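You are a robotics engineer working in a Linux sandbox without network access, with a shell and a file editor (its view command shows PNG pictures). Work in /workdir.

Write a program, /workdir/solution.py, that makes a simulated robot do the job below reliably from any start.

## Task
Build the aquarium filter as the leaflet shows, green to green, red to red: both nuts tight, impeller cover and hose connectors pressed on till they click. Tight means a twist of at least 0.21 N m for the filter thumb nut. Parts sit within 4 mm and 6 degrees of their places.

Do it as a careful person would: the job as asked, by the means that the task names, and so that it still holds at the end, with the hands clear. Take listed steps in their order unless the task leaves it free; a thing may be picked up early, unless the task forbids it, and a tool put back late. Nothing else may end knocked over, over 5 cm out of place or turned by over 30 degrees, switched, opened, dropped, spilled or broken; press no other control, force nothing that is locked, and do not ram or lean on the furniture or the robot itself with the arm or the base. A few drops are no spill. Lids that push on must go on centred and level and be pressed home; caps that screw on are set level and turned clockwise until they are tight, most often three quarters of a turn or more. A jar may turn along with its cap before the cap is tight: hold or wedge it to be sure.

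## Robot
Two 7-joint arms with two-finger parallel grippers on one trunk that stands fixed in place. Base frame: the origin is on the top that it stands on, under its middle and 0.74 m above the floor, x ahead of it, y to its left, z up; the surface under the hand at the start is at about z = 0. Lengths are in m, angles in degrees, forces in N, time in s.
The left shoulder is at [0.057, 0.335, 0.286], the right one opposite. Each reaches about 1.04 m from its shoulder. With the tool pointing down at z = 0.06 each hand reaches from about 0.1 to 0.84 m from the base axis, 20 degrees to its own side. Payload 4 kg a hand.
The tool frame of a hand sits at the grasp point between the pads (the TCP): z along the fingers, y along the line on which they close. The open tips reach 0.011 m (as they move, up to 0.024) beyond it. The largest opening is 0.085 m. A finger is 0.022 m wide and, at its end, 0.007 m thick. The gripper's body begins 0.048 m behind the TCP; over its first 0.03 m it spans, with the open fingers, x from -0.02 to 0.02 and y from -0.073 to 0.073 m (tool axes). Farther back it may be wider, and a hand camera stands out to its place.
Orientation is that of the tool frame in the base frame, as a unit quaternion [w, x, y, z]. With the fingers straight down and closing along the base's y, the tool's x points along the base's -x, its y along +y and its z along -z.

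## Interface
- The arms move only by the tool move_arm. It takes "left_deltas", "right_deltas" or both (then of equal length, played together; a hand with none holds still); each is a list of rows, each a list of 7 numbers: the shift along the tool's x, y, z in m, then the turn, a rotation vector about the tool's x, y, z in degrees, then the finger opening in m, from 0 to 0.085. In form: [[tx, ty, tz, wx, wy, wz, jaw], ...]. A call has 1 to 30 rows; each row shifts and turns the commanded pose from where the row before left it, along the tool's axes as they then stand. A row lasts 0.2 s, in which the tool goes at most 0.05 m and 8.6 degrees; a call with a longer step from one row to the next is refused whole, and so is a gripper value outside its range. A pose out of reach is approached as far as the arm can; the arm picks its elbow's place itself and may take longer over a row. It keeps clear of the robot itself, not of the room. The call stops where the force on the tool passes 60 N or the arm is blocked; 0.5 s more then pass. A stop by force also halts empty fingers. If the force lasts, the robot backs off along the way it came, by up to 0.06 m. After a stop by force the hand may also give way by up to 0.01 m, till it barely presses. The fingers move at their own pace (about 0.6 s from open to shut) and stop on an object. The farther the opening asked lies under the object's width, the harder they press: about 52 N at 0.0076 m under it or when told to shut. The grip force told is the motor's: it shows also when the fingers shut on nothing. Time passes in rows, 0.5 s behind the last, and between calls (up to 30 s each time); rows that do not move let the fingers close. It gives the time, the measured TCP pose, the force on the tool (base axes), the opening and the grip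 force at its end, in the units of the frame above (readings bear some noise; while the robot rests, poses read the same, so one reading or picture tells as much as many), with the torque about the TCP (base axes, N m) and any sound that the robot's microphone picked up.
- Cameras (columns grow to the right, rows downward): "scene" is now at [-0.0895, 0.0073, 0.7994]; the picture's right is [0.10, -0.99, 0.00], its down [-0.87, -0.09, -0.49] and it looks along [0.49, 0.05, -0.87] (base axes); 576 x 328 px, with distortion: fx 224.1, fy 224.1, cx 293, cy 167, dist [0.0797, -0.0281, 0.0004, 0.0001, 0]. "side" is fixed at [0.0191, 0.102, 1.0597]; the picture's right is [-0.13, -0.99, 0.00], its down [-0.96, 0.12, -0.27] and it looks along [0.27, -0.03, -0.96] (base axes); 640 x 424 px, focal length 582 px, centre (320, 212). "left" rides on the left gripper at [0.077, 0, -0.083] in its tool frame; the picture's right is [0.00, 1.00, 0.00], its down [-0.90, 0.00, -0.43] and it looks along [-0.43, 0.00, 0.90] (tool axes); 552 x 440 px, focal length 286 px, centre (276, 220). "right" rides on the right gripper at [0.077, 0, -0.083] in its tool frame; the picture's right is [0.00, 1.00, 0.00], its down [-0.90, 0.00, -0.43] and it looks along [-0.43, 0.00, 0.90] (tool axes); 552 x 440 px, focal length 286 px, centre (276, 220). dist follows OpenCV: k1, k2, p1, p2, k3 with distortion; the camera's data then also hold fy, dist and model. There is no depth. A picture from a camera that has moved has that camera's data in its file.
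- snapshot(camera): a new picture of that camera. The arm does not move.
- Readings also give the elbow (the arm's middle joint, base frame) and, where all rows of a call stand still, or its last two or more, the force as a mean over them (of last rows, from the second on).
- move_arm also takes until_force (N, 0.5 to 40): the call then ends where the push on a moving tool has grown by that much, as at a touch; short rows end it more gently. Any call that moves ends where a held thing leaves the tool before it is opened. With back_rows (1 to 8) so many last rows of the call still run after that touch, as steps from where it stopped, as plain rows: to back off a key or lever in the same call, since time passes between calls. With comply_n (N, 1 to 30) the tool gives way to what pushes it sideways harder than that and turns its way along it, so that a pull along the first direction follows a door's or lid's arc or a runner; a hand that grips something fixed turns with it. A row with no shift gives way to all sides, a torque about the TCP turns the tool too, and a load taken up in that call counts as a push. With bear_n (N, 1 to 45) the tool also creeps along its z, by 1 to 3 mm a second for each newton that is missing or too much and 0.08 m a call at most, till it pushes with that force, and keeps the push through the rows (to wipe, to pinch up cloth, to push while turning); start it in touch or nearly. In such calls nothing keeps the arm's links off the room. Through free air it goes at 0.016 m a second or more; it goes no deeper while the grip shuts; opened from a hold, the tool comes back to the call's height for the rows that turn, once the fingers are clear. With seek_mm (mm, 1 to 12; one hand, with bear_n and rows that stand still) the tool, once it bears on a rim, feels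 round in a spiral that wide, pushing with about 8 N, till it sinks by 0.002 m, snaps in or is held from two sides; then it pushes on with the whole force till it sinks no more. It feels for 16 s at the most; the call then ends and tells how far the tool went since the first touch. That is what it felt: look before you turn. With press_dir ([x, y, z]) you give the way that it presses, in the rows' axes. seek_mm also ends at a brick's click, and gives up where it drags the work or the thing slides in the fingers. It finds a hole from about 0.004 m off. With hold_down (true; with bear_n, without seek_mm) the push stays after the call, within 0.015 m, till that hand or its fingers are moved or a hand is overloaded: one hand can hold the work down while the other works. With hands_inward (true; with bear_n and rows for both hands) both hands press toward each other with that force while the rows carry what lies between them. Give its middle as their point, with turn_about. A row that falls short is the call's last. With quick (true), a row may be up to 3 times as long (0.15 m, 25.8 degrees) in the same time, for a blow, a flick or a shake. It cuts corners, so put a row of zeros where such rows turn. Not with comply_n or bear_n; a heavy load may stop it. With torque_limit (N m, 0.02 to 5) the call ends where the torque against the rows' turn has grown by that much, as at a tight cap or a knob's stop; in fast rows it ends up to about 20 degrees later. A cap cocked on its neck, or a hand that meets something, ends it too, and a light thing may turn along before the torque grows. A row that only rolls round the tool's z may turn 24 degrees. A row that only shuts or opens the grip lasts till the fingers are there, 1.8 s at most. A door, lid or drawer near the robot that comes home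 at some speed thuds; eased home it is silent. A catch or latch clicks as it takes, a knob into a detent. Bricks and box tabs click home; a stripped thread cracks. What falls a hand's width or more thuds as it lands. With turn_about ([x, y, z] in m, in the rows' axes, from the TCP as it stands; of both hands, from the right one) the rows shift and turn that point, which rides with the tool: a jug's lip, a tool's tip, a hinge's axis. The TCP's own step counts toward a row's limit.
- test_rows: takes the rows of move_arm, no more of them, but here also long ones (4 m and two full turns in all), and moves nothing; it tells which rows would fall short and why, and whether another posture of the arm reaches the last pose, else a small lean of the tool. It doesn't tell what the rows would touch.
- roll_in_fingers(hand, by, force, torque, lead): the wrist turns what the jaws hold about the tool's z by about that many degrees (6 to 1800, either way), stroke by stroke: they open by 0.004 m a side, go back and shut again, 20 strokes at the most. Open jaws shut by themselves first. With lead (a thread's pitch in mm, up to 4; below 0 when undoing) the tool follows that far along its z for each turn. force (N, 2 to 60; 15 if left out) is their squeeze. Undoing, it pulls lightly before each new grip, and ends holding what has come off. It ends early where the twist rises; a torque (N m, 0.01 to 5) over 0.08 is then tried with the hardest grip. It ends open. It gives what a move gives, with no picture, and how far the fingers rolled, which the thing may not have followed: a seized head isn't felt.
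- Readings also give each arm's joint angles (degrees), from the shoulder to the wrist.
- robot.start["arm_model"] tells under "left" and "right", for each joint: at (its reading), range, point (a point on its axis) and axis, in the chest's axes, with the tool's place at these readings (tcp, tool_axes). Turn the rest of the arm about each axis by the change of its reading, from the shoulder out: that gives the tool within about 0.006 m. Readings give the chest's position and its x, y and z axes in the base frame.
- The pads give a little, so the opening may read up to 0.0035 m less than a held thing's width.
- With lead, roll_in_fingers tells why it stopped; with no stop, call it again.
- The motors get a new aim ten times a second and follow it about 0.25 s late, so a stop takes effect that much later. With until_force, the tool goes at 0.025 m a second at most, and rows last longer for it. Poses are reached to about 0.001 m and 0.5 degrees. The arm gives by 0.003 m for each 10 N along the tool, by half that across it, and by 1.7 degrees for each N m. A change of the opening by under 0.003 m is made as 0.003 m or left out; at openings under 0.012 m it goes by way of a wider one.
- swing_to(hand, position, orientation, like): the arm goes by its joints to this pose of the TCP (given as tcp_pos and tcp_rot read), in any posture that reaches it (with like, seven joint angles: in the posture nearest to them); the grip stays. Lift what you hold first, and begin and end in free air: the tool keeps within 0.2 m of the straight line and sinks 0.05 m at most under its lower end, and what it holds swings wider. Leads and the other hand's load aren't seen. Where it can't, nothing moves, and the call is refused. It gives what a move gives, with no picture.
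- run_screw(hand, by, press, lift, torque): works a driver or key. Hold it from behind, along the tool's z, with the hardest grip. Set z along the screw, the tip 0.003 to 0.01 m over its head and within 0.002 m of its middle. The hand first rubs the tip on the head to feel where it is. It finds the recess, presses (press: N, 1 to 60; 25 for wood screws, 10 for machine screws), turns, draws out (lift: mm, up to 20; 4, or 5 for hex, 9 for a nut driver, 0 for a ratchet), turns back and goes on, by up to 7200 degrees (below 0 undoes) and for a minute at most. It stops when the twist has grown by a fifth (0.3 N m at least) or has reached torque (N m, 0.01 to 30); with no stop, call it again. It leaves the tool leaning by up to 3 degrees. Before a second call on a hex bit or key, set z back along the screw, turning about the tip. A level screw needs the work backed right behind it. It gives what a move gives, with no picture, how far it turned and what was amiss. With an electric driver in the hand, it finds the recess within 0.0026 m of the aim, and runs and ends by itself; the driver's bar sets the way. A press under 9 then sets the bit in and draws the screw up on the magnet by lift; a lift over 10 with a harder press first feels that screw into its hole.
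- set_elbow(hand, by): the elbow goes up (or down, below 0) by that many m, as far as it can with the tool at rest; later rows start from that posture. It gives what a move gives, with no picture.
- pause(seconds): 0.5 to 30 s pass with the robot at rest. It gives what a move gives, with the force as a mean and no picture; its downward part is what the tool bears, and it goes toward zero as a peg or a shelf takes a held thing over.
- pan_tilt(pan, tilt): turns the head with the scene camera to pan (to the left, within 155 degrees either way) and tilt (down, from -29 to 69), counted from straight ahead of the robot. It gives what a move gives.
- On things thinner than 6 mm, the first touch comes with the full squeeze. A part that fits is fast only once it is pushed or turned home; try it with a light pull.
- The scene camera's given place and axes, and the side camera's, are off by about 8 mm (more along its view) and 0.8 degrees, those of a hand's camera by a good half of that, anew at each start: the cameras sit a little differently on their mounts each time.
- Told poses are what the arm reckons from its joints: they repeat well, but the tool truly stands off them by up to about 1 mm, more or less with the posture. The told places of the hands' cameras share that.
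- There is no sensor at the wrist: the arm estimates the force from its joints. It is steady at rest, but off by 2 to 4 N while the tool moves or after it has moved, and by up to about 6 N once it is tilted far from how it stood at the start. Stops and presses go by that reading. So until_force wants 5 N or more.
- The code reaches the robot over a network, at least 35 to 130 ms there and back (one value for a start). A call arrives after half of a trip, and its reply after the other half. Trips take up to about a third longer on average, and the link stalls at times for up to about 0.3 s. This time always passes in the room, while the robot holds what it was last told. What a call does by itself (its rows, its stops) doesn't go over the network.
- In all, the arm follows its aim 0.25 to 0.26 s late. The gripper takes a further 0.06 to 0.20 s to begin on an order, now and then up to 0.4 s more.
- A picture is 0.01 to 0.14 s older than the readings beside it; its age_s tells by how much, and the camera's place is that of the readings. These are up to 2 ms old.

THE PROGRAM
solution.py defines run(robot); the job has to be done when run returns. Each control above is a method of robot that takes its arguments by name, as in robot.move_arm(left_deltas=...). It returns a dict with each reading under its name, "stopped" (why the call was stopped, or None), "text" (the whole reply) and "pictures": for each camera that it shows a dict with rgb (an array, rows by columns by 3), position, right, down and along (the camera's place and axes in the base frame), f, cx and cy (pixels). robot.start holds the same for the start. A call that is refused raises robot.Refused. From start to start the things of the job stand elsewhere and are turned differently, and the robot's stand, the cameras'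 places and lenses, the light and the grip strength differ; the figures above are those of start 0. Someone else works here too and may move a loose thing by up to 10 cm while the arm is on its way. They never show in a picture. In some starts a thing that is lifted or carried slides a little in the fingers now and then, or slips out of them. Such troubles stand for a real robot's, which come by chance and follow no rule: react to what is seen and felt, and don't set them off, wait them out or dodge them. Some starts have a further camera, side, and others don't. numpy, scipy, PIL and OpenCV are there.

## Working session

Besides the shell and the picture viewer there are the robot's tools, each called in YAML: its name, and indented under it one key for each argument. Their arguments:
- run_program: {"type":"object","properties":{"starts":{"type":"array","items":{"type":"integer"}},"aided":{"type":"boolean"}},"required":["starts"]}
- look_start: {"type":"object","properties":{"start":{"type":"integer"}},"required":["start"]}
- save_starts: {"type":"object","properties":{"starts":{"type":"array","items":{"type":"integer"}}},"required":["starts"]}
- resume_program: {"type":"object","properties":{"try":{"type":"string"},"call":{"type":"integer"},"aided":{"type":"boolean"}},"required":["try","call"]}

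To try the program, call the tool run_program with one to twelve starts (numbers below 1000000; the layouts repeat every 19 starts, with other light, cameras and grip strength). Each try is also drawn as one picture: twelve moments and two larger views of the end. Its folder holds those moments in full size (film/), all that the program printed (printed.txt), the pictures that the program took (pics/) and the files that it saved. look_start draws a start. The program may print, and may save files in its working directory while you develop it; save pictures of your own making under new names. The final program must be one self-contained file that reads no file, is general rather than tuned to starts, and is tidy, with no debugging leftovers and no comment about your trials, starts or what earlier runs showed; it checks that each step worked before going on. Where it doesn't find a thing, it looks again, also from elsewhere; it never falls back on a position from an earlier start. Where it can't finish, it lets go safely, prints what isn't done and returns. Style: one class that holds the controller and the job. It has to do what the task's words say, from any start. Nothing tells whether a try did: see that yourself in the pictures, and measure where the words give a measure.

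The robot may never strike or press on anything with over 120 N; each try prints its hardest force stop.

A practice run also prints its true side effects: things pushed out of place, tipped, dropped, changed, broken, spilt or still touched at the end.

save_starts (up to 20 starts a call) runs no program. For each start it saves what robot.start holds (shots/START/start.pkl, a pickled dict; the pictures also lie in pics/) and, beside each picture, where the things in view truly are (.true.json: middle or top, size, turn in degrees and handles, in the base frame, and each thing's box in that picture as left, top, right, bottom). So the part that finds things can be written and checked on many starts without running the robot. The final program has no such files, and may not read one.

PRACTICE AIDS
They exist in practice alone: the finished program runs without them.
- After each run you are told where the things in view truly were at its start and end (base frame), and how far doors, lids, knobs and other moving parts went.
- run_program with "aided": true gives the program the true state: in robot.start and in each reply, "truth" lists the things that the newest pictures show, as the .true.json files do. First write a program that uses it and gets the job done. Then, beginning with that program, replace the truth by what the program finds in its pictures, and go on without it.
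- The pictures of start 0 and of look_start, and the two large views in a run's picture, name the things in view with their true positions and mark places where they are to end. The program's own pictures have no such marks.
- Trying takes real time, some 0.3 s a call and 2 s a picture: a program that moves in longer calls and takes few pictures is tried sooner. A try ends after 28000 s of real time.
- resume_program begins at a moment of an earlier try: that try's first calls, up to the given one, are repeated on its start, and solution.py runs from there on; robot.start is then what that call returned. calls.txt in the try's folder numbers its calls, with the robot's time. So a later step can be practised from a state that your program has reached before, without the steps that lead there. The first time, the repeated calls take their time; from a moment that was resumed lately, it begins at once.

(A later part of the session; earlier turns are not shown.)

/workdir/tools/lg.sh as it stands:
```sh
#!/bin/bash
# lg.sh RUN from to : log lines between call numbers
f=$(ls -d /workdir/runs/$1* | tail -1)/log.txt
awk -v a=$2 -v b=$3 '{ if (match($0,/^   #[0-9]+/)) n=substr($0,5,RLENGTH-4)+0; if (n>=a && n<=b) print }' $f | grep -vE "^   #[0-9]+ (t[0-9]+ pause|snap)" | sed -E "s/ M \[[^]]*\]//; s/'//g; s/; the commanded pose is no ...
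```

```bash
cd /workdir && cat src/h_seeing.py
```

```text
    # ------------------------------------------------------------ seeing

    def snap(self):
        """A picture from the working hand's camera at rest."""
        self.call('pause', seconds=0.5)
        picture = self.robot.snapshot(camera=self.hand)['pictures'][self.hand]
        axes = Rotation.from_matrix(np.transpose([picture['right'], picture['down'], picture['along']])).as_matrix()
        arms = [beads(forward(self.chains[hand], self.joints(hand))[1][1:6], 0.05) for hand in HANDS]
        return Record(hand=self.hand, image=picture['rgb'].astype(np.float32), told=pose(*picture['position'], axes),
                      focal=picture['f'], centre=np.array([picture['cx'], picture['cy']]) - 0.5, tool=self.tool(),
                      gap=self.felt('finger_gap'), body=np.concatenate([self.mast(), self.pedestals(), *arms]))

    def calibrate(self, views):
        """Finds how a camera sits on its hand from the open fingers, which stand still in all its pictures."""
        told = np.mean([(inverse(view.tool) @ view.told)[:3, 3] for view in views], 0)
        blend = Record(image=np.mean([view.image for view in views], 0), frame=MOUNT, focal=views[0].focal,
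                       centre=views[0].centre, hiders=[])
        freedom = MOUNT_DOUBT @ adjoint(MOUNT).T
        rough = [fit(PADS, pose(*MOUNT[:3, 2] * along), [blend], freedom, 40) for along in np.arange(-0.021, 0.022, 0.007)]
        pads = max((fit(PADS, found.frame, [blend], 0.4 * freedom, 8) for found in rough), key=lambda found: found.score)
        return Record(told=pose(*told, MOUNT[:3, :3]), true=inverse(pads.frame) @ MOUNT, score=pads.score,
                      balance=table_balance([view.image for view in views]))

    def develop(self, view):
        """Gives a picture its true pose and its colours."""
        camera = self.cameras[view.hand]
        view.tool = view.told @ inverse(camera.told)
        view.frame = view.tool @ camera.true
        view.colours = view.wiped = colours_in(view.image * camera.balance)
        view.hiders = [(gripper(view.gap), view.tool)]
        if self.load and self.load.hand == view.hand:
            self.load.part.frame = view.tool @ self.load.hold
        return view

    def look(self):
        return self.develop(self.snap())

    def sight(self, view, part):
        """The view with all other parts as things that may hide this one."""
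        others = [(other.sort.form, other.frame) for other in self.parts if other is not part and not other.lost]
        return [Record(**{**vars(view), 'hiders': view.hiders + others})]

    def overview(self, view):
        """Prepares a view for a search by taking the robot and its load out of it."""
        if self.load and self.load.hand == view.hand:
            view.hiders.append((self.load.part.sort.form, view.tool @ self.load.hold))
        for form, frame in view.hiders:
            view.colours[grown(silhouette(view, form, frame), 3)] = 0
        blank_out(view, view.body)
        view.wiped, view.usual = view.colours.copy(), np.zeros_like(view.colours)
        return view

    def tour(self, hand, goals, enough=None):
        """Pictures from those of the tool poses that the hand can get to."""
        views = []
        for goal in goals:
            if len(views) != enough and self.easiest(hand, [goal], OPEN, rise=max(0, TRAVEL_HEIGHT - goal[2, 3]))[0] < 10:
                try:
                    self.travel(hand, goal)
                    if goal[2, 3] < TRAVEL_HEIGHT and not self.held:
                        self.move(goal)
                except RuntimeError:
                    continue
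                views.append(self.snap())
        return views

    def survey(self):
        """Looks over the whole table with both hands, from other places each time."""
        aside = turn(Z, 137 * self.searches)[:2, 0] * 0.06 * (self.searches > 0)
        views, self.searches = [], self.searches + 1
        for hand, side in (('right', -1), ('left', 1)):
            taken = self.tour(hand, [pose(*aside + (x, side * y), SURVEY_HEIGHT) @ turn(Z, side * yaw) @ DOWN for x, y, yaw in SURVEY])
            self.expect(len(taken) > 3, f'the {hand} hand cannot look round')
            if hand not in self.cameras:
                self.cameras[hand] = self.calibrate(taken)
            views += [self.overview(self.develop(view)) for view in taken]
        self.take_stock(views, self.clutter[:0])
        if not self.missing():
            self.clutter = leftovers(views)
        if not len(self.spots):
            feet = [chain.points[0] for chain in self.chains.values()] + [part.frame[:3, 3] for part in self.standing()]
            self.spots = table_spots(views, feet)

    def missing(self):
        """The parts of the filter that were seen and have gone from there."""
        return [part for part in self.parts if part.lost and part.frame is not None and part.sort.grips]

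    def take_stock(self, views, clutter):
        """Checks the parts that the views show well, and hunts off the clutter for those that are missing."""
        for part in self.standing():
            if views_on(part.sort, part.frame, views)[1] > 0.8:
                sights = [self.sight(view, part)[0] for view in views]
                found = match(part.sort, part.frame, sights, play(part.sort, part.frame, 0.002, 0.001), 6)
                part.frame, part.lost = at_height(found.frame, part.frame[2, 3]), not found.there
        for part in self.standing():
            wipe(views, part.sort, part.frame)
        for part in self.parts:
            found = part.lost and self.search(part, views, clutter)
            if found:
                part.frame, part.lost, part.vague = found.frame, False, part.frame is not None
                wipe(views, part.sort, part.frame)

    def search(self, part, views, clutter):
        """Hunts for a part. A loose one that has gone from where it was may have fallen anywhere."""
        places = [] if part.frame is None else [part.frame]
        if part.name == 'grid':
            places += [other.frame @ slot for other in self.standing() if other.name == 'stand' for slot in STAND_SLOTS]
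        if part.frame is None and part.seat is None or part.name in ('case', 'stand'):
            return hunt(part.sort, views, places, clutter)
        seat = None if part.seat is None or self.filter.lost else self.filter.frame @ part.seat
        return hunt(part.sort, views, places, clutter, np.r_[self.things(), self.mast(), self.pedestals()], seat)

    def look_round(self, place, level=0.0, heights=(0.32,)):
        """Takes stock from all sides of a place, from the lowest of the heights over its level that the hand can get to."""
        self.searches += 1
        goals = [pose(*place[:2], level + height) @ turn(Z, yaw + 30 * self.searches) @ pose(0.07 - 0.35 * height + aside) @ DOWN
                 for aside in (0, -0.1, 0.1) for height in heights for yaw in (0, 180, 90, 270)]
        views = []
        for hand in (self.hand, OTHER[self.hand]):
            views += [self.overview(self.develop(view)) for view in self.tour(hand, goals, 4 - len(views))]
        if views:
            self.take_stock(views, self.clutter)

    def inspect(self, part):
        """Makes sure from close by how a part lies that has turned up again."""
        if part.vague and not part.lost and part is not self.filter:
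            middle, part.lost = carry(part.frame, part.sort.middle), True
            self.look_round(middle, middle[2], (0.11, 0.2) if part.sort.round else (0.2, 0.3))
        part.vague = False

    def find(self, part):
        """Looks for a lost part where it last was, and then over the whole table."""
        self.inspect(part)
        if part.lost and part.frame is not None:
            self.look_round(part.frame[:3, 3])
            self.inspect(part)
        if part.lost:
            self.survey()
            self.inspect(part)
        self.expect(not part.lost, f'the {part.name} is not to be found')

    def track(self, part, view, shift):
        """Refines the pose of a part that should stand where it was last seen."""
        sights = self.sight(view, part)
        found = near_by(part.sort, part.frame, sights, shift)
        part.lost = not found.there
        self.expect(found.there, f'the {part.name} is not where it was')
        part.frame = at_height(found.frame, part.frame[2, 3])
        if part.name in ('nut', 'cover'):
            other = near_by(part.sort, part.frame @ overturned(part.sort.middle), sights, shift)
            if other.worth > found.worth + 0.08:
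                part.frame = other.frame
                raise RuntimeError(f'the {part.name} lies the other way round')

    def check_load(self, view):
        """Finds how the part sits in the fingers, where it may have slid or swivelled.

        Against a ground of its own colour it is faint; if it is then where it was, the hold stays as it is.
        """
        load, sights = self.load, self.sight(view, self.load.part)
        self.expect(self.grasps(), f'the {load.part.name} is out of the fingers')
        found = in_fingers(load, sights, [0], [0])
        if found.score < max(0.55, load.score - 0.08):
            other = in_fingers(load, sights, (-0.006, 0, 0.006, 0.012), range(-32, 33, 8))
            found = other if other.worth > found.worth + 0.05 else found
        if found.score > min(0.45, load.score) or found.fill < 0.6 or abs(found.slide) > 0.002 or abs(found.swivel) > 4:
            load.sure = found.score > 0.36
            self.expect(load.sure, f'the {load.part.name} is askew in the fingers')
            load.part.frame, load.hold, load.score = found.frame, inverse(view.tool) @ found.frame, found.score
```

```bash
cd /workdir && cat src/i_job.py src/z_run.py
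```

```text
    # ------------------------------------------------------------ choosing grips and places

    def picks(self, part, frame, grips_to_try):
        """For each hand and grip, the easiest way to take a part that lies at this pose."""
        ways, level = [], turn(Z, heading(frame[2])) if part.sort.round and abs(frame[2, 2]) < 0.9 else LEVEL
        for hand, grip in itertools.product(HANDS, grips_to_try):
            frames = [frame @ twin for twin in part.sort.twins]
            tools = [frame @ grip.frame] if grip.rough else [twin @ level @ grip.frame for twin in frames]
            tools = [backed(tool, max(0, MM - lowest(gripper(grip.width), tool))) for tool in tools]
            for gap, squeezed in ((min(OPEN, grip.width + 0.018), 0), (min(OPEN, grip.width + 0.008), 4)):
                cost, k = self.easiest(hand, tools, gap, part)
                if k is not None:
                    cost += squeezed + grip.lean / 15 * grip.fits + 200 * grip.drop + 0.5 * (hand != self.hand)
                    ways.append(Record(cost=cost, part=part, hand=hand, grip=grip, gap=gap, twin=part.sort.twins[k],
                                       hold=inverse(tools[k]) @ frames[k], score=0, sure=not grip.rough, entered=False, setbacks=0))
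                    break
        return sorted(ways, key=lambda way: way.cost)

    def placing(self, way, frames):
        """Cost and number of the pose at which a held part is easiest to let go."""
        tools = [frame @ inverse(way.hold) for frame in frames]
        return self.easiest(way.hand, tools, min(OPEN, way.grip.width + 0.007), way.part)

    def seating(self, way, seat):
        """Cost of putting a part in with this hold, and its seat turned the easiest way."""
        seats = [seat @ twin for twin in way.part.sort.upright]
        cost, k = self.placing(way, [self.filter.frame @ raised(turned, way.grip.drop or 0.002) for turned in seats])
        return (cost, seats[k]) if way.grip.fits and k is not None else (np.inf, None)

    def direct_way(self, part, frame, seat):
        """The easiest way to take a part so that it can go straight into the filter, if there is one."""
        ways = self.picks(part, frame, [grip for grip in part.sort.grips if grip.fits])
        costs = [way.cost + self.seating(way, seat)[0] for way in ways]
        return ways[np.argmin(costs)] if np.isfinite(costs).any() else None

    def free_spots(self, part):
        """Places on the table with room round them: the roomiest and nearest first, those close to the robot last."""
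        balls = np.r_[self.things(part), self.mast(), self.pedestals()]
        room = (cdist(self.spots, balls[::3, :2]) - balls[::3, 3]).min(1) - min(part.sort.size, 0.045)
        worth = (np.minimum(room, 0.08) - 0.1 * np.linalg.norm(self.spots - part.frame[:2, 3], axis=1)
                 + 0.4 * np.minimum(self.spots[:, 0], 0.24))
        chosen = []
        for k in np.argsort(-worth):
            if room[k] > 0.01 and all(np.linalg.norm(self.spots[k] - spot) > 0.05 for spot in chosen + self.shunned):
                chosen.append(self.spots[k])
        return chosen[:25]

    def roomy(self, part, frames):
        """Those of the poses at which a part keeps clear of everything else."""
        rooms = clearance(part.sort.form, frames, np.r_[self.things(part), self.mast(), self.pedestals()])
        return [frame for frame, room in zip(frames, rooms) if room > 0.008]

    def any_place(self):
        """A free pose on the table for the held part, lying as it lay when it was taken."""
        part, held = self.load.part, self.load.taken @ self.load.hold
        lie = pose(*-carry(held, part.sort.middle)[:2], -carry(held, part.sort.skin)[:, 2].min()) @ held
        for spot in self.free_spots(part):
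            frames = self.roomy(part, [pose(*spot) @ turn(Z, yaw) @ lie for yaw in ALL_ROUND])
            k = self.placing(self.load, [raised(frame, 0.01) for frame in frames])[1]
            if k is not None:
                return frames[k]
        raise RuntimeError(f'there is no place to set the {part.name} down')

    def stopover(self, ways, seat):
        """One of the ways, and a pose on the table from which the part can go in, or else can be stood up."""
        part, ways = ways[0].part, [way for way in ways if way.cost < ways[0].cost + 7]
        righting = [grip for grip in part.sort.grips if points_down(grip.frame)]

        def laid(way, rest):
            level = turn(Z, 90 - heading(way.hold[1])) if part.sort.round else LEVEL
            tools = [rest @ twin @ level @ inverse(way.hold) for twin in part.sort.twins]
            return [tool @ way.hold for tool in tools if points_down(tool) and lowest(gripper(way.gap, True), tool) > 0][:1]

        def leads_on(frame):
            ways_up = self.picks(part, frame, righting) if frame[2, 2] < 0.9 else []
            return any(way.cost < 4 and laid(way, LEVEL) for way in ways_up) or self.direct_way(part, frame, seat)

        spots = self.free_spots(part)
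        for rest in part.sort.rests[:1 if part.frame[2, 2] > 0.9 else None]:
            lies = [(way, lie) for way in ways for lie in laid(way, rest)][:4]
            for spot, (way, lie) in itertools.product(spots, lies):
                frames = self.roomy(part, [pose(*spot) @ turn(Z, yaw) @ lie for yaw in ALL_ROUND])
                for _ in range(1 if rest[2, 2] > 0.9 else 6):
                    cost, k = self.placing(way, [raised(frame, 0.003) for frame in frames])
                    if cost > 5:
                        break
                    if leads_on(frames[k]):
                        return way, frames[k]
                    del frames[k]
        return None, None

    # ------------------------------------------------------------ taking and leaving

    def grasp(self, way):
        part, grip = way.part, way.grip
        part.frame = part.frame @ way.twin

        def goal(height):
            return backed(part.frame @ inverse(way.hold), height)

        self.jaw[way.hand] = way.gap
        self.travel(way.hand, goal(0))
        for height, shift in ((0.07, 0.003), (0.025, 0.0012)):
            self.move(goal(height))
            self.track(part, self.look(), shift)
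        self.move(goal(0.022))
        met = self.feel(goal(0), 0.004, 8)
        part.lost = met and gap_between(self.tool(), goal(0))[0] > 0.003
        self.expect(not part.lost, f'the fingers met something over the {part.name}')
        self.set_jaw(grip.width - grip.squeeze)
        self.load, way.taken = way, self.aim
        self.expect(self.grasps(), f'the fingers missed the {part.name}')

    def pick(self, way):
        self.grasp(way)
        way.entered = bool(self.glide(raised(self.aim, 0.03), 0.005, until_force=7 if way.part.sort.round else 15))
        self.expect(not way.entered, f'the {way.part.name} is stuck')
        if way.sure:
            self.check_load(self.look())

    def let_go(self):
        """Opens the fingers just clear of the part and draws them up off it."""
        load, self.load = self.load, None
        load.part.frame = self.tool() @ load.hold
        self.set_jaw(max(self.felt('finger_gap'), load.grip.width) + 0.007)
        self.move(raised(self.aim, 0.03), 0.01)
        self.jaw[self.hand] = OPEN
        self.move(raised(self.aim, 0.03))

    def set_down(self, frame=None):
        """Puts the held part on the table, at a pose or on any free place. Where its hold is in doubt, the hand feels its way."""
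        load, frame = self.load, self.any_place() if frame is None else frame
        self.shunned.append(frame[:2, 3])
        self.travel(load.hand, frame @ inverse(load.hold))
        if load.sure:
            self.move(raised(frame, 0.04) @ inverse(load.hold))
            self.check_load(self.look())
            self.move(raised(frame, 0.005) @ inverse(load.hold), 0.01)
        depth = 0.009 if load.sure else lowest(gripper(self.felt('finger_gap')), self.aim) - 0.002
        self.glide(raised(self.aim, -depth), MM if load.sure else 0.003, until_force=6)
        self.let_go()
        load.part.frame, load.part.lost = frame, not load.sure
        self.find(load.part)

    # ------------------------------------------------------------ putting in

    def over(self, seat, height):
        """Tool pose that holds the part at a height over its seat."""
        return self.filter.frame @ raised(seat, height) @ inverse(self.load.hold)

    def height_over(self, seat):
        return (inverse(self.filter.frame @ seat) @ self.tool() @ self.load.hold)[2, 3]

    def line_up(self, seat):
        """Brings the part close over its seat, going by pictures that show both."""
        entry = self.load.part.sort.entry
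        self.travel(self.load.hand, self.over(seat, 0))
        for height in (0.035, 0.009, 0.009, 0.009, 0.009):
            self.move(self.over(seat, entry + height))
            view = self.look()
            self.check_load(view)
            self.track(self.filter, view, 0.002 if height > 0.01 else 0.001)
            shift, turned = gap_between(self.aim, self.over(seat, entry + height))
            if height < 0.01 and shift < 0.0015 and turned < 1.2:
                return self.move(self.over(seat, entry + 0.005))
        raise RuntimeError(f'the {self.load.part.name} does not keep still')

    def lower(self, seat, height, pace, force):
        """Lowers the part to a height over its seat, or till it meets something; tells whether it did."""
        way = self.height_over(seat) - height
        return way > 0 and self.feel(raised(self.aim, -way), pace, force)

    def wriggle(self):
        """Feels for the way on where the part has caught on an edge; a soft one is taken out instead.

        Dragging swivels a part in the fingers, so it is first set down anew all round, and only a short one is dragged.
        """
        def sunk():
            return self.tool()[2, 3] < caught[2, 3] - 0.002

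        part, caught = self.load.part, self.aim
        self.expect(part.sort.form is not FOAM, f'the {part.name} catches')
        for step, way in itertools.product((0.001, 0.0017) if part.sort.round else (0.0015, 0.003), (180, 0, 60, 240, 120, 300)):
            self.move(raised(pose(*step * (self.filter.frame @ turn(Z, way))[:2, 0]) @ caught, 0.004))
            self.feel(raised(self.aim, -0.01), MM, 5)
            if sunk():
                return
        if part.sort.entry < 0.06:
            self.move(raised(caught, 0.002))
            self.bear(8, -Z, seek_mm=3.5)
            self.glide(raised(self.aim, -0.004), MM, until_force=5)
        self.expect(sunk(), f'the {part.name} catches')

    def enter(self, seat):
        """Gets the part past the mouth of its seat."""
        part, self.load.entered = self.load.part, True
        self.lower(seat, part.sort.entry - 0.007, MM, 6)
        if self.height_over(seat) > part.sort.entry - 0.003:
            self.wriggle()
        part.rolled = 0

    def slide_in(self, seat):
        """Lowers a loose part to its seat, or as near to it as the hand can go."""
        part, drop = self.load.part, self.load.grip.drop
        for _ in range(3):
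            if self.lower(seat, max(drop, 0.005), 0.003, 9) and self.height_over(seat) > max(drop, 0.005) + 0.003:
                self.wriggle()
        self.lower(seat, drop or -0.002, 0.0008, 6)
        self.expect(self.height_over(seat) < 0.3 * part.sort.entry, f'the {part.name} sticks')

    def press_home(self, seat):
        """Presses harder and harder, holding the part straight over its seat, till it clicks or is all the way down."""
        part = self.load.part
        self.lower(seat, -0.002, MM, 6)
        axis = self.over(seat, 0)[:2, 3]
        centre = axis + np.clip(self.tool()[:2, 3] - axis, -MM, MM)
        for force in (10, 15, 20, 25, 30, 35, 40, 45, 45):
            if not part.fast:
                self.bear(force, self.push_line(), np.clip(centre - self.tool()[:2, 3], -MM, MM))
        part.fast |= self.height_over(seat) < 0.0015
        self.ease()
        self.expect(part.fast, f'the {part.name} does not click')

    def roll(self, by, torque):
        stopped = self.call('roll_in_fingers', hand=self.hand, by=by, force=15, torque=torque, lead=math.copysign(PITCH, by))
        self.aims[self.hand], self.jaw[self.hand] = self.tool(), self.felt('finger_gap')
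        self.load.part.rolled += math.copysign(self.reading['fingers rolled'], by)
        return stopped

    def screw_tight(self, seat):
        """Centres the fingers on the stud and turns the nut till it is tight. One that binds early is undone."""
        nut, grip = self.load.part, self.load.grip
        self.set_jaw(grip.width + 0.008)
        centred = self.filter.frame @ raised(seat, max(0, self.height_over(seat))) @ grip.frame
        self.move(centred)
        self.load.hold = inverse(grip.frame)
        for _ in range(5):
            stopped = self.roll(1800, TIGHT)
            if stopped:
                break
        twisted = 'torque' in str(stopped)
        nut.fast = twisted and nut.rolled > THREAD
        if not nut.fast:
            while twisted and nut.rolled > -180 and not self.roll(-900, 2 * TIGHT):
                pass
            self.set_jaw(grip.width - grip.squeeze)
            raise RuntimeError('the nut does not run down')

    def standing_in(self, part, seat):
        """How far a part's middle is from its place in the filter, and the seat turned as the part now stands."""
        sits = inverse(self.filter.frame) @ part.frame
        off = carry(sits, part.sort.middle) - carry(seat, part.sort.middle)
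        return off, pose(*seat[:3, 3]) @ turn(Z, heading(sits[:3, 0]))

    def started(self, part, seat):
        """Whether a part that was let go already stands in the mouth of its seat."""
        off = self.standing_in(part, seat)[0]
        return math.hypot(*off[:2]) < 0.005 and off[2] < part.sort.entry - 0.0015 and abs(part.frame[2, 2]) > 0.98

    def confirm(self, part, seat, leeway):
        """Looks whether a loose part sits in its place, by the leeway too high at most."""
        view = self.look()
        self.track(self.filter, view, 0.002)
        found = in_seat(part.sort, self.filter.frame @ seat, self.sight(view, part))
        part.lost = found is None
        self.expect(found, f'the {part.name} is not in its place')
        part.frame = found.frame
        off = self.standing_in(part, seat)[0]
        self.expect(math.hypot(*off[:2]) < 0.0035 and off[2] < leeway and angle(part.frame[:3, 2], Z) < 5,
                    f'the {part.name} is not home')

    # ------------------------------------------------------------ the job

    def cramp(self, frame):
        """How awkward it is to get a hand straight down to the seats of the round parts, with the case at this pose."""
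        costs = []
        for name, x, z in LEAFLET:
            sort = KINDS[name]
            if sort.round:
                goals = [frame @ pose(x * MM, 0, z * MM) @ twin @ sort.grips[0].frame for twin in sort.upright]
                costs.append(min(self.easiest(hand, goals, OPEN / 2, self.filter)[0] for hand in HANDS))
        return max(costs)

    def slide_case(self, rank):
        """Slides the case a little way, once and while it is empty, to a pose that ranks lower; tells whether it did."""
        if self.slid or sum(part.name == 'grid' for part in self.parts) < 2:
            return False
        frames = [pose(*turn(Z, way)[:2, 0] * shift) @ self.filter.frame @ turn(Z, yaw)
                  for way in ALL_ROUND for shift in (0.015, 0.04) for yaw in (0, -12, 12)]
        frames = [frame for frame in self.roomy(self.filter, frames) if rank(frame) < rank(self.filter.frame) - 0.005]
        ways = self.picks(self.filter, self.filter.frame, self.filter.sort.grips)
        for frame, way in itertools.product(sorted(frames, key=rank)[:8], ways):
            if self.placing(way, [frame])[0] < 6 and self.cramp(frame) < 6:
                self.grasp(way)
                self.move(at_height(frame @ inverse(way.hold), self.aim[2, 3]), 0.002)
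                self.slid = True
                self.let_go()
                self.track(self.filter, self.look(), 0.003)
                return True
        return False

    def turn_head(self, part):
        """Turns the mast's plate off a part close by, if nothing stands in its sweep; tells whether it did."""
        (pan, tilt), place = self.reading['head pan, tilt'], part.frame[:2, 3]
        goal = float(np.clip(heading(place) - math.copysign(90, place[1]), -80, 80))
        if np.linalg.norm(place) > 0.16 or abs(goal - pan) < 10:
            return False
        sweep = np.concatenate([mast(turned) for turned in np.linspace(pan, goal, 10)])
        sweep, things = sweep[abs(sweep[:, 2] - 0.1) < MM], self.things()
        if (cdist(things[:, :3], sweep[:, :3]) - sweep[:, 3]).min() < 0:
            return False
        self.call('pan_tilt', pan=goal, tilt=min(tilt, 60))
        return True

    def any_way(self, part, limit):
        """The easiest way to take a part just to move it, if there is one that costs less than the limit."""
        ways = self.picks(part, part.frame, part.sort.grips)
        if not ways or ways[0].cost > AWKWARD:
            ways += self.picks(part, part.frame, rough_grips(part))
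        return min((way for way in ways if way.cost < limit), key=lambda way: way.cost, default=None)

    def move_aside(self, part, limit=np.inf):
        """Puts a part on another, free place; tells whether a hand could take it."""
        way = self.any_way(part, limit)
        if way:
            self.shunned.append(part.frame[:2, 3])
            self.pick(way)
            self.set_down()
        return bool(way)

    def blockers(self, part):
        """The fewest of a part's nearest neighbours that have to go before a hand can take it with ease."""
        parts = self.parts
        near = sorted((other for other in self.standing(part) if other.name not in ('case', 'stand', 'grid')),
                      key=lambda other: apart(other, part))[:3]
        for group in [*([other] for other in near), near]:
            self.parts = [other for other in parts if all(other is not gone for gone in group)]
            way, self.parts = self.any_way(part, AWKWARD), parts
            if way:
                return group
        return []

    def make_way(self, part):
        """Frees a part that its grips hardly get at: from the mast's plate, by a rough grip, or from what stands by it."""
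        def nearness(frame):
            return -min(0.09, apart(Record(sort=self.filter.sort, frame=frame), part))

        freed = (self.turn_head(part) or self.move_aside(part, AWKWARD) or any(map(self.move_aside, self.blockers(part)))
                 or self.slide_case(nearness) or self.move_aside(part))
        part.vague |= not freed
        self.expect(freed, f'no hand can take the {part.name}')

    def shut_in(self, part):
        """Whether no hand could take a part once the filter is closed."""
        closed = with_part(self.filter.sort, KINDS['lid'], pose(z=RIM))
        parts, self.parts = self.parts, [Record(sort=closed, frame=self.filter.frame, lost=False)]
        takeable = any(way.cost < AWKWARD for grip in part.sort.grips for way in self.picks(part, part.frame, [grip]))
        self.parts = parts
        return not takeable

    def make_room(self):
        """Brings all seats of the case within the hands' reach, and the last parts away from close by it."""
        self.find(self.filter)
        if self.cramp(self.filter.frame) > 6:
            self.slide_case(self.cramp)
        for part in [part for part in self.parts if part.name in ('nut', 'red connector', 'green connector')]:
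            for _ in range(4):
                if self.load:
                    self.set_down()
                self.find(part)
                if not self.shut_in(part):
                    break
                self.make_way(part)

    def fetch(self, part, seat):
        """Gets the part into a hand so that it can go in, by way of the table if need be; gives its turned seat."""
        for _ in range(7):
            self.find(self.filter)
            if self.load:
                turned = self.seating(self.load, seat)[1]
                if turned is not None:
                    return turned
                self.set_down(self.stopover([self.load], seat)[1])
            self.find(part)
            way = self.direct_way(part, part.frame, seat)
            if way and (way.cost < 2 * AWKWARD or part.name == 'grid'):
                self.pick(way)
                continue
            ways = self.picks(part, part.frame, part.sort.grips)
            way, frame = self.stopover(ways, seat) if ways and ways[0].cost < 2 * AWKWARD else (None, None)
            if way:
                self.pick(way)
                self.set_down(frame)
            else:
                self.make_way(part)
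        raise RuntimeError(f'the {part.name} cannot be taken so that it goes in')

    def bring(self, part, seat):
        """Has the part held in the mouth of its seat; gives the seat, turned to suit the hold."""
        if self.load and self.load.part is not part:
            self.set_down()
        self.find(self.filter)
        if not self.load:
            self.find(part)
            way = self.started(part, seat) and self.direct_way(part, part.frame, seat)
            if way:
                self.grasp(way)
                way.entered = True
                self.track(self.filter, self.look(), 0.002)
                return self.standing_in(part, seat)[1]
        seat = self.fetch(part, seat)
        self.line_up(seat)
        self.enter(seat)
        return seat

    def install(self, part, seat):
        """Puts a part in and checks it: by its click, by its twist, or by touch and sight."""
        part.seat = seat
        if not part.fast:
            seat = self.bring(part, seat)
            finish = self.press_home if part.name in SNAP_ON else self.screw_tight if part.name == 'nut' else self.slide_in
            finish(seat)
            bottomed = self.height_over(seat) < 0.003 and self.felt('finger_force') > 10
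            self.let_go()
            if not part.fast:
                self.confirm(part, seat, 0.007 if bottomed else 0.0035)
        off, turned = self.standing_in(part, seat)
        self.parts = [other for other in self.parts if other is not part]
        self.tried, self.barred, self.shunned = [], [], []
        self.filter.sort = with_part(self.filter.sort, part.sort, seat if part.fast else pose(*off[:2]) @ turned)

    def get_clear(self):
        """After a setback, sorts out what is still in the hand and backs off. What is held fast is let go."""
        self.call('pause', seconds=1.0)
        self.aims[self.hand] = self.tool()
        self.ease()
        load = self.held
        if load and not load.part.fast and not self.grasps():
            load.part.frame, load.part.lost, self.load = self.tool() @ load.hold, True, None
        elif load and load.entered:
            load.entered = False
            if load.part.fast or self.glide(raised(self.aim, load.part.sort.entry + 0.01), 0.002, until_force=6):
                self.let_go()
        if not self.held:
            self.glide(at_height(self.aim, max(self.aim[2, 3], TRAVEL_HEIGHT)), 0.015)
            self.set_jaw(OPEN)

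    def recover(self, thorough):
        """Gets clear, puts down a part whose hold is in doubt or keeps failing, and looks what has changed."""
        self.get_clear()
        if self.load:
            self.load.setbacks += 1
            if self.load.setbacks > 2 or not self.load.sure:
                self.set_down()
        elif thorough:
            for part in self.parts:
                part.lost |= part.seat is not None and not part.fast
            self.survey()
        elif self.cameras.keys() == set(HANDS):
            self.look_round(self.aim[:3, 3])
        for part in self.missing():
            self.find(part)

    def persist(self, step, *arguments, tries=TRIES):
        """Tries a step till it has worked; tells whether it did."""
        for attempt in range(tries):
            try:
                if self.setback:
                    self.recover(thorough=attempt % 4 == 3)
                step(*arguments)
            except (RuntimeError, self.robot.Refused) as trouble:
                self.setback = trouble
            else:
                self.setback = None
                return True
        return False

    def get_ready(self):
        for self.hand in HANDS:
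            self.glide(at_height(self.aim, SURVEY_HEIGHT))
        self.survey()

    def build(self):
        todo = list(LEAFLET)
        if self.persist(self.get_ready):
            self.persist(self.make_room, tries=4)
            for name, x, z in LEAFLET:
                part = min((part for part in self.parts if part.name == name), key=lambda part: part.lost)
                if not self.persist(self.install, part, pose(x * MM, 0, z * MM)):
                    break
                todo.pop(0)
        if todo:
            print(f'Stopped: {self.setback}. Not fitted: {", ".join(name for name, _, _ in todo)}.')
        self.finish()

    def finish(self):
        """Sets down what is still held and takes the hand away."""
        try:
            if self.load:
                self.get_clear()
            if self.load:
                self.set_down()
            self.glide(raised(self.aim, 0.08))
        except (RuntimeError, self.robot.Refused) as trouble:
            print(f'The hand could not be cleared: {trouble}.')


def run(robot):
    FilterBuilder(robot).build()
```

```bash
cd /workdir && cat dev/base.py dev/trace.py; cat tools/sum.sh tools/cl.sh tools/ov.sh tools/st.py; ls runs/029_start145 | head -20
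```

```text
import pickle, time, traceback, os
np.set_printoptions(suppress=True, linewidth=200, precision=2)
LOGF = open('log.txt', 'w', buffering=1)
def log(*a): print(*a, file=LOGF)
def fmt(T): return '[%.1f %.1f %.1f yaw %.1f tilt %.1f]' % (*(T[:3, 3] / MM), heading(T[:3, 0]), angle(T[:3, 2], Z))
def fmtw(T):
    t = twist_of(T); return '(%.2f %.2f %.2f | %.2f %.2f %.2f)' % (*(t[:3] / MM), *np.degrees(t[3:]))
TRUE = {'filter case': 'case', 'drip stand': 'stand', 'filter impeller': 'impeller', 'impeller cover': 'cover', 'filter grid': 'grid',
        'carbon cartridge': 'carbon cartridge', 'blue filter foam': 'blue foam', 'black filter foam': 'black foam', 'filter lid': 'lid',
        'filter thumb nut': 'nut', 'red hose connector': 'red connector', 'green hose connector': 'green connector'}
def true_frame(t):
    return pose(*t['centre']) @ turn(Z, t['yaw']) @ turn(Y, t['tilt'] if 'grid' not in t['name'] else 0) @ pose(z=-t['size'][2] / 2)
class Spy:
    def __init__(s, robot):
        s.robot, s.start, s.Refused, s.n, s.truth, s.hand = robot, robot.start, robot.Refused, 0, {}, 'right'
    def watch(s, o):
        T = o.get('truth') or []
        for t in T:
            if t['name'] == 'filter case': s.case = t
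        for t in T:
            if s.case and t['name'] in TRUE and t['name'] != 'filter case':
                p = carry(inverse(pose(*s.case['centre'][:2]) @ turn(Z, s.case['yaw'])), t['centre']) / MM
                if abs(p[0]) < 125 and abs(p[1]) < 50:
                    key = (TRUE[t['name']], (abs(p[0]) > 25) if 'grid' in t['name'] else p[0] > 0 if 'nut' in t['name'] else 0)
                    s.inside[key] = (*p, t['tilt'], (t['yaw'] - s.case['yaw'] + 90) % 180 - 90, s.n)
        for t in T:
            old = s.seen.setdefault(t['name'], []); c = np.array(t['centre'])
            if any(np.linalg.norm(c - q) < 0.004 for q in old): continue
            held = s.dev and s.dev.load and TRUE.get(t['name']) == s.dev.load.part.name
            if len(old) >= (2 if t['name'] in ('filter grid', 'filter thumb nut') else 1) and not held: log('   TRUTH #%d' % s.n, t['name'], 'now', t['centre'], t['yaw'], t['tilt'], 'was', old[-1].tolist())
            if not held: old.append(c)
    dev = None; seen = {}; case = None; inside = {}
    def __getattr__(s, name):
        def f(**k):
            s.n += 1
            h = s.hand = k.get('hand') or ('left' if 'left_deltas' in k else 'right' if 'right_deltas' in k else s.hand)
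            a = {x: y for x, y in k.items() if 'deltas' not in x and x not in ('orientation', 'like', 'hand')}
            if 'position' in a: a['position'] = np.round(a['position'], 3).tolist()
            if name == 'move_arm':
                r = np.array(k[h + '_deltas']); a['rows'] = len(r); a['sum'] = np.round(r.sum(0)[:6] * [1e3, 1e3, 1e3, 1, 1, 1], 1).tolist(); a['jaw'] = round(float(r[-1, 6]) * 1e3, 1)
            try: o = getattr(s.robot, name)(**k)
            except s.robot.Refused as e:
                log('   #%d' % s.n, name, h, a, 'REFUSED', e); raise
            if name == 'test_rows':
                log('   #%d test' % s.n, h[0], len(k[h + '_deltas']), o['text'][:160].replace('\n', ' ')); return o
            s.watch(o)
            if name == 'snapshot': s.truth = o.get('truth'); log('   #%d snap' % s.n, k['camera'])
            elif h + '_tcp_pos' in o:
                extra = [l for l in o['text'].split('\n') if l.strip() and not l.startswith(('left_', 'right_', 'time', 'chest', 'head pan')) and 'joints allow' not in l and not l.startswith('truth')]
                log('   #%d t%.0f' % (s.n, o['time']), name, h[0], a, '->', (np.array(o[h + '_tcp_pos']) * 1e3).round(1).tolist(), 'F', o[h + '_wrist_force'], 'M', o[h + '_torque'],
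                    'gap %.1f %.0fN' % (o[h + '_finger_gap'] * 1e3, o[h + '_finger_force']), 'STOP' if o['stopped'] else '', ' | '.join(extra).replace('; the commanded pose now lies on the row\'s line, as far along as the tool got', '')[:500],
                    {x: y for x, y in o.items() if not x.startswith(('left', 'right', 'time', 'chest', 'head', 'text', 'stopped', 'pictures', 'truth'))} or '')
            return o
        return f
_match = match
def match(sort, frame, views, freedom, reach=12):
    f = _match(sort, frame, views, freedom, reach); f.start = frame; MATCHES.append(f); del MATCHES[:-40]; return f
MATCHES = []
_in_fingers = in_fingers
def in_fingers(*a):
    f = _in_fingers(*a); MATCHES.append(f); return f
_near_by = near_by
def near_by(sort, frame, *a):
    f = _near_by(sort, frame, *a); f.start = frame; NEAR.append(f); return f
NEAR = []
def tell(f): return 'score %.2f fill %.2f n %d %s' % (f.score, f.fill, f.count, fmtw(inverse(f.start) @ f.frame))
class Dev(FilterBuilder):
    views = []; setbacks = []
    def snap(self):
        v = super().snap(); v.n = self.robot.n; v.truth = self.robot.truth; v.notes = []; v.state = [(p.name, p.frame, p.lost) for p in self.parts]; v.clutter = self.clutter; v.seat = next((p.seat for p in self.parts if p.seat is not None), None); self.views.append(v)
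        if len(self.views) > 30: self.flush(10)
        return v
    def flush(self, count):
        out = []
        for v in self.views[:count]:
            d = {k: x for k, x in vars(v).items() if k not in ('hiders', 'colours')}; d['image'] = cv2.imencode('.png', v.image.astype(np.uint8))[1]; out.append(d)
        del self.views[:count]
        if out: pickle.dump(out, open('views%04d.pkl' % out[0]['n'], 'wb'))
    def calibrate(self, views):
        c = super().calibrate(views); log('calib %.2f' % c.score, fmtw(inverse(MOUNT) @ c.true), c.balance); return c
    def take_stock(self, views, *a):
        t = time.process_time(); before = {id(p): p.lost for p in self.parts}; super().take_stock(views, *a)
        log('stock %.0fs' % (time.process_time() - t), *['%s %s;' % (p.name, 'LOST' if p.lost else fmt(p.frame) + ' ' + self.err(p.name, p.sort, p.frame, Record(truth=[t for v in views for t in v.truth or []]))) for p in self.parts if p.lost or before[id(p)]])
        for v in views: v.notes += [(p.sort.form, p.frame) for p in self.standing()]
    def err(self, name, sort, frame, view):
        c = carry(frame, sort.middle); T = [t for t in view.truth or [] if TRUE.get(t['name']) == name]
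        if not T: return 'ERR ?'
        t = min(T, key=lambda t: np.linalg.norm(c - t['centre'])); e = (c - t['centre']) / MM
        if name == 'case': e = (carry(frame, [0, 0, 0.06]) - t['centre']) / MM
        return 'ERR %.1f %.1f %.1f tilt %.0f/%.0f%s' % (*e, angle(frame[:3, 2], Z), t['tilt'], ' BAD' if np.abs(e).max() > 3 else '')
    def track(self, part, view, *a):
        NEAR.clear()
        try: super().track(part, view, *a)
        finally:
            f = NEAR[0]
            log('track', part.name, tell(f), fmt(f.frame), self.err(part.name, part.sort, f.frame, view), 'flip %.2f' % (NEAR[1].worth - f.worth) if len(NEAR) > 1 else ''); view.notes.append((part.sort.form, f.frame))
    def convey(self, goal):
        t = time.process_time(); ok = super().convey(goal); log('convey', ok, 'cpu %.1f' % (time.process_time() - t)); return ok
    def vault(self, goal, *a):
        ok = super().vault(goal, *a)
        if self.held or not ok: log('vault', ok, 'LOADED' if self.held else '')
        return ok
    def check_load(self, view):
        L = self.load; hold = L.hold; MATCHES.clear(); view.load = (L.part.name, L.hold, L.grip, L.score); view.others = [(p.name, p.frame) for p in self.parts if not p.lost and p is not L.part]
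        try: super().check_load(view)
        finally:
            if MATCHES:
                f = MATCHES[-1]; view.notes.append((L.part.sort.form, f.frame)); view.held = f.frame
                log('load', L.part.name, 'score %.2f fill %.2f n %d tries %d' % (f.score, f.fill, f.count, len(MATCHES)), 'change', fmtw(inverse(view.tool) @ f.frame @ inverse(hold)), self.err(L.part.name, L.part.sort, f.frame, view))
    def confirm(self, part, seat, leeway):
        try: super().confirm(part, seat, leeway)
        finally:
            v = self.views[-1]; off = self.standing_in(part, seat)[0]
            log('confirm', part.name, 'lost' if part.lost else '', 'off', (off / MM).round(1), 'leeway', leeway, 'tilt %.1f' % angle(part.frame[:3, 2], Z), self.err(part.name, part.sort, part.frame, v)); v.notes.append((part.sort.form, part.frame))
    def height_over(self, seat):
        if getattr(self, 'hn', 0) != self.robot.n: log('   at', fmtw(inverse(self.filter.frame @ seat) @ self.tool() @ self.load.hold))
        self.hn = self.robot.n; return super().height_over(seat)
    def grasp(self, way):
        log('pick', way.part.name, way.hand, 'lean', way.grip.lean, 'rough' if way.grip.rough else 'fits' if way.grip.fits else 'w%.0f' % (way.grip.width / MM), 'cost %.1f' % way.cost, 'cpu %.0f' % time.process_time()); super().grasp(way)
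    def set_down(self, frame=None):
        free = frame is None; frame = self.any_place() if free else frame; log('set down', fmt(frame), 'anywhere' * free); super().set_down(frame)
    def persist(self, step, *a, **k): self.step = a[0].name if a else step.__name__; log('=====', self.step, '#%d' % self.robot.n); return super().persist(step, *a, **k)
    def __setattr__(self, k, v):
        if k == 'setback' and v: self.note(v)
        super().__setattr__(k, v)
    def note(self, trouble): log('SETBACK #%d' % self.robot.n, trouble); self.setbacks.append('%s #%d: %s' % (self.step, self.robot.n, str(trouble)[:50]))
    def dump(self):
        self.flush(99)
        pickle.dump(dict(start={k: v for k, v in self.robot.start.items() if k != 'pictures'}, parts=[(p.name, p.frame, p.lost) for p in self.parts], clutter=self.clutter, spots=self.spots, cameras=self.cameras), open('state.pkl', 'wb'))
def run(robot):
    d = Dev(Spy(robot)); d.robot.dev = d
    try: d.build()
    except Exception: log(traceback.format_exc()); print(traceback.format_exc()[-500:])
    try:
        d.robot.snapshot(camera=d.hand); d.robot.snapshot(camera='scene')
        log('FINAL', ' '.join('%s(%.1f %.1f %.1f t%.0f)' % (k[0][:5], *v[:4]) for k, v in d.robot.inside.items()))
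    except Exception: log(traceback.format_exc())
    log('END', d.setbacks); print(len(d.setbacks), 'setbacks'); d.dump()
#!/bin/bash
# sum.sh RUN from to : main events
/workdir/tools/lg.sh $1 $2 $3 ${4:-150} | grep -E "^(=====|SETBACK|pick|set down|stock|confirm|   TRUTH${5})|pan_tilt"
#!/bin/bash
# compact log: cl.sh RUN from to [width]
/workdir/tools/lg.sh $1 $2 $3 400 | grep -vE " pause | snap |^convey| test " | sed -E 's/press_dir: \[[^]]*\], //; s/move_arm //; s/rows: [0-9]+, //; s/ t[0-9]+ / /; s/, -?0\.[0-9], -?0\.[0-9], -?0\.[0-9]\], jaw/], jaw/; s/ M \[[^]]*\]//; s/until_force: /u/; s/bear_n: /b/; s/sum: //; s/stopped in row [0-9]+ \(\w+ hand\): //; s/the force on the tool changed.*//; s/, / /g; s/^ +//' | cut -c1-${4:-150}
#!/bin/bash
# overview of runs: ov.sh 021
for d in /workdir/runs/$1*; do echo "## $(basename $d) $(tail -1 $d/log.txt | cut -c1-4) $(grep -oE '#[0-9]+ t[0-9]+' $d/log.txt | tail -1)"; grep -E "^(SETBACK|Traceback)" $d/log.txt | cut -c1-130; grep ^FINAL $d/log.txt | sed -E "s,(impel|grid|carbo|blue |black|lid|nut|cover)\([^)]*t[0-2]\) ?,,g"; done
# builder in the final state of a run
from sv import *
def final(run):
    st=show.load(run); b=FilterBuilder(Record(start=st['start'])); b.clutter,b.spots,b.cameras=st['clutter'],st['spots'],st['cameras']
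    left=list(st['parts']); keep=[]
    for p in b.parts:
        k=next((k for k,q in enumerate(left) if q[0]==p.name),None)
        if k is not None: _,p.frame,p.lost=left.pop(k); keep.append(p)
    b.parts=keep; return b
def part(b,name): return [p for p in b.parts if p.name==name][0]
def why(b,p,top=10,grips=None):
    print(p.name,fmt(p.frame)); rows=[]
    for grip in grips or p.sort.grips:
        for k,t in enumerate([p.frame@t@grip.frame for t in p.sort.twins[:1 if grip.rough else None]]):
            if not points_down(t): continue
            t2=raised(t,max(0,MM-lowest(gripper(grip.width),t))); whole=gripper(min(OPEN,grip.width+.008),True)
            if lowest(whole,t2)<0: continue
            fr=[raised(t2,h) for h in (0,.02,.05,.1,.17)]; P=min((clearance(whole,fr,balls_on(q)).min(),q.name) for q in b.standing(p)); C=clearance(whole,fr,b.clutter).min()
            for h in HANDS:
                c=b.stances(h,[t2],0.17)[1].min(); c0=b.stances(h,[t2],0.08)[1].min()
                r=dict(parts=P,clutter=(C,''),body0=(clearance(whole,fr[:3],b.body(h)).min(),''),body=(clearance(whole,fr,b.body(h)).min(),''))
                rows.append((min(r['parts'][0],r['clutter'][0],r['body0'][0])-(0.02 if c0>20 else 0),h[0],grip.lean,'w%.0f'%(grip.width/MM),'toolz',t2[:3,2].round(2),'x',t2[:3,0].round(1),'cost %.1f %.1f'%(c0,c),{a:(round(x/MM),n) if n else round(x/MM) for a,(x,n) in r.items()}))
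    for r in sorted(rows,key=lambda r:-r[0])[:top]: print('  ',*r[1:])
calls.txt
film
film.png
log.txt
pics
printed.txt
solution.py
state.pkl
views0006.pkl
views0037.pkl
views0071.pkl
views0112.pkl
views0155.pkl
views0198.pkl
views0241.pkl
views0287.pkl
views0318.pkl
views0352.pkl
views0383.pkl
views0414.pkl
```

```bash
cd /workdir && tools/sum.sh 029_start145 100 330 170 "|load|track|DROP|GIVEUP" | head -70
```

```text
stock 10s impeller [467.7 107.4 7.3 yaw 153.9 tilt 75.8] ERR -0.8 0.2 0.6 tilt 76/76;
pick impeller left lean 0 rough cost 2.8 cpu 78
track impeller score 0.70 fill 0.99 n 176 (0.02 -0.32 -0.15 | 1.29 1.48 -0.27) [468.0 107.3 7.1 yaw 156.4 tilt 77.7] ERR -0.4 0.3 -0.3 tilt 78/76 
track impeller score 0.67 fill 0.99 n 190 (-0.06 -0.03 0.06 | -0.32 -0.30 0.23) [468.1 107.3 7.3 yaw 156.1 tilt 77.3] ERR -0.4 0.3 0.1 tilt 77/76 
set down [357.9 -69.2 8.0 yaw -83.9 tilt 77.3] anywhere
   TRUTH #121 filter impeller now [0.341, -0.082, 0.012] -83.0 76 was [0.468, 0.128, 0.012]
stock 12s impeller [358.6 -70.6 8.0 yaw -83.1 tilt 76.4] ERR -0.2 0.3 1.0 tilt 76/76;
stock 12s impeller [358.3 -71.1 8.0 yaw -83.6 tilt 76.0] ERR -0.5 -0.1 1.2 tilt 76/76;
pick impeller left lean 15 rough cost 1.2 cpu 112
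track impeller score 0.67 fill 0.87 n 166 (0.29 -0.34 -0.26 | 0.52 0.57 -0.38) [358.3 -70.9 7.5 yaw -83.0 tilt 76.8] ERR -0.5 0.2 0.4 tilt 77/76 
track impeller score 0.60 fill 0.89 n 199 (0.42 -0.48 -0.37 | 0.08 0.44 0.25) [358.4 -70.6 7.3 yaw -82.0 tilt 77.2] ERR -0.5 0.4 0.1 tilt 77/76 
set down [339.4 -119.0 7.9 yaw -22.0 tilt 77.2] anywhere
   TRUTH #164 filter impeller now [0.34, -0.143, 0.012] -24.0 76 was [0.341, -0.082, 0.012]
stock 10s impeller [339.4 -121.7 7.9 yaw -23.7 tilt 76.5] ERR -0.2 0.4 0.9 tilt 76/76;
stock 9s impeller [339.3 -122.2 7.9 yaw -24.6 tilt 75.8] ERR -0.3 -0.1 1.2 tilt 76/76;
pick impeller left lean 0 rough cost 1.2 cpu 140
track impeller score 0.67 fill 0.89 n 162 (0.15 -0.56 -0.45 | -0.15 0.53 -0.13) [338.9 -121.9 7.4 yaw -23.8 tilt 76.2] ERR -0.6 0.2 0.6 tilt 76/76 
track impeller score 0.61 fill 0.77 n 209 (0.73 -0.33 -0.14 | 0.04 0.08 -0.17) [338.9 -121.9 7.1 yaw -23.8 tilt 76.3] ERR -0.5 0.2 0.2 tilt 76/76 
set down [279.5 -59.1 7.4 yaw -23.8 tilt 76.3] anywhere
   TRUTH #207 filter impeller now [0.283, -0.079, 0.012] -39.0 76 was [0.34, -0.143, 0.012]
stock 11s impeller [276.4 -59.6 7.3 yaw -44.9 tilt 75.5] ERR 0.0 -0.3 0.7 tilt 76/76;
stock 12s impeller [276.2 -59.5 7.3 yaw -39.5 tilt 75.5] ERR -0.2 -0.2 0.7 tilt 75/76;
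pick impeller left lean 55 w28 cost 4.9 cpu 165
track impeller score 0.82 fill 0.99 n 156 (-0.12 0.19 0.04 | -0.27 1.03 -0.06) [276.3 -59.4 7.5 yaw -37.8 tilt 76.4] ERR 0.2 -0.2 0.5 tilt 76/76 
track impeller score 0.69 fill 0.96 n 181 (-0.18 -0.30 -0.13 | -0.02 0.55 0.09) [276.0 -59.4 7.4 yaw -36.5 tilt 77.0] ERR -0.1 -0.2 0.2 tilt 77/76 
load impeller score 0.61 fill 0.94 n 248 tries 1 change (0.08 -0.03 -0.16 | -0.00 -0.22 0.03) ERR 0.1 0.2 -0.2 tilt 77/76
set down [310.0 -470.0 0.0 yaw -60.0 tilt 0.0] 
load impeller score 0.56 fill 0.70 n 246 tries 1 change (0.02 -0.15 -0.05 | -0.14 -0.28 0.16) ERR -1.2 -0.0 0.0 tilt 1/1
   TRUTH #255 filter impeller now [0.281, -0.418, -0.705] 118.0 134 was [0.283, -0.079, 0.012]
   TRUTH #256 filter impeller now [0.298, -0.454, -0.728] -32.0 76 was [0.281, -0.418, -0.705]
pick impeller right lean 0 fits cost 3.5 cpu 167
track impeller score 0.22 fill 0.14 n 147 (6.24 -23.13 -0.24 | 0.00 0.00 -3.98) [303.8 -446.9 -0.2 yaw 176.0 tilt 0.0] ERR 5.8 7.1 749.3 tilt 0/76 BAD 
SETBACK #263 the impeller is not where it was
stock 9s impeller LOST;
stock 6s impeller LOST;
```

```bash
cd /workdir && tools/cl.sh 029_start145 244 258 200; cd tools; python3 show.py 029_start145 2 1 251 263 2>&1 | tail -3; grep -n " snap " ../runs/029_start145/log.txt | awk '{print $2}' | tr '\n' ' ' | cut -c1-600
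```

```text
#244 l {[0.0 0.0 0.0] jaw: 23.0} -> [287.1 -96.5 29.2] F [1.1 0.3 0.6] gap 28.8 24N   
#245 l {u15 [11.0 4.4 -27.5] jaw: 23.0} -> [287.0 -97.3 59.4] F [0.8 0.9 -1.9] gap 28.8 23N   
load impeller score 0.61 fill 0.94 n 248 tries 1 change (0.08 -0.03 -0.16 | -0.00 -0.22 0.03) ERR 0.1 0.2 -0.2 tilt 77/76
set down [310.0 -470.0 0.0 yaw -60.0 tilt 0.0] 
#249 l {[-277.4 -139.4 32.1 6.5 -75.8 -10.3] jaw: 23.0} -> [303.6 -459.7 89.0] F [0.3 2.2 -1.5] gap 28.8 23N   
#250 l {u12 [4.8 0.0 3.4] jaw: 23.0} -> [303.3 -459.0 82.3] F [-0.4 -0.6 -1.2] gap 28.8 23N   
load impeller score 0.56 fill 0.70 n 246 tries 1 change (0.02 -0.15 -0.05 | -0.14 -0.28 0.16) ERR -1.2 -0.0 0.0 tilt 1/1
#253 l {u12 [28.5 0.2 20.3] jaw: 23.0} -> [304.1 -459.0 47.7] F [1.1 1.7 -1.5] gap 28.8 23N   
#254 l {u6 [7.3 0.0 5.2] jaw: 23.0} -> [304.1 -459.8 38.8] F [-1.0 0.2 -0.5] gap 28.8 23N   
TRUTH #255 filter impeller now [0.281 -0.418 -0.705] 118.0 134 was [0.283 -0.079 0.012]
#255 l {[0.0 0.0 0.0] jaw: 35.8} -> [304.0 -459.8 38.6] F [-1.1 0.2 -0.3] gap 35.5 0N  heard: thud thud {heard: thud thud}
TRUTH #256 filter impeller now [0.298 -0.454 -0.728] -32.0 76 was [0.281 -0.418 -0.705]
#256 l {[-24.4 -0.1 -17.4] jaw: 35.8} -> [304.4 -459.0 68.1] F [0.6 0.1 -1.2] gap 35.5 0N   
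#257 l {[-24.4 -0.1 -17.4] jaw: 85.0} -> [304.0 -459.8 99.1] F [-0.1 -0.1 -1.0] gap 85.2 0N   
pick impeller right lean 0 fits cost 3.5 cpu 167
#258 l {[-82.5 -0.4 -58.8] jaw: 85.0} -> [305.0 -459.8 197.7] F [-0.6 -0.8 -1.2] gap 84.7 0N   
#6 #9 #12 #15 #18 #21 #24 #27 #30 #34 #37 #40 #43 #46 #49 #52 #55 #58 #62 #65 #71 #82 #85 #88 #91 #94 #99 #102 #105 #109 #112 #127 #130 #133 #136 #139 #142 #145 #148 #152 #155 #170 #173 #176 #179 #182 #185 #188 #191 #195 #198 #213 #216 #219 #222 #225 #228 #231 #234 #238 #241 #247 #252 #263 #269 #272 #275 #278 #281 #284 #287 #290 #293 #296 #299 #302 #305 #308 #311 #314 #318 #321 #324 #327 #330 #333 #336 #339 #342 #349 #352 #355 #358 #361 #364 #367 #370 #373 #377 #380 #383 #386 #389 #392 #395 #398 #401 #405 #408 #411 #414 #417 #420 #423 #426 #429 #432 #435 #438 #441 #445 #448 #451 #454 #457 #460
```

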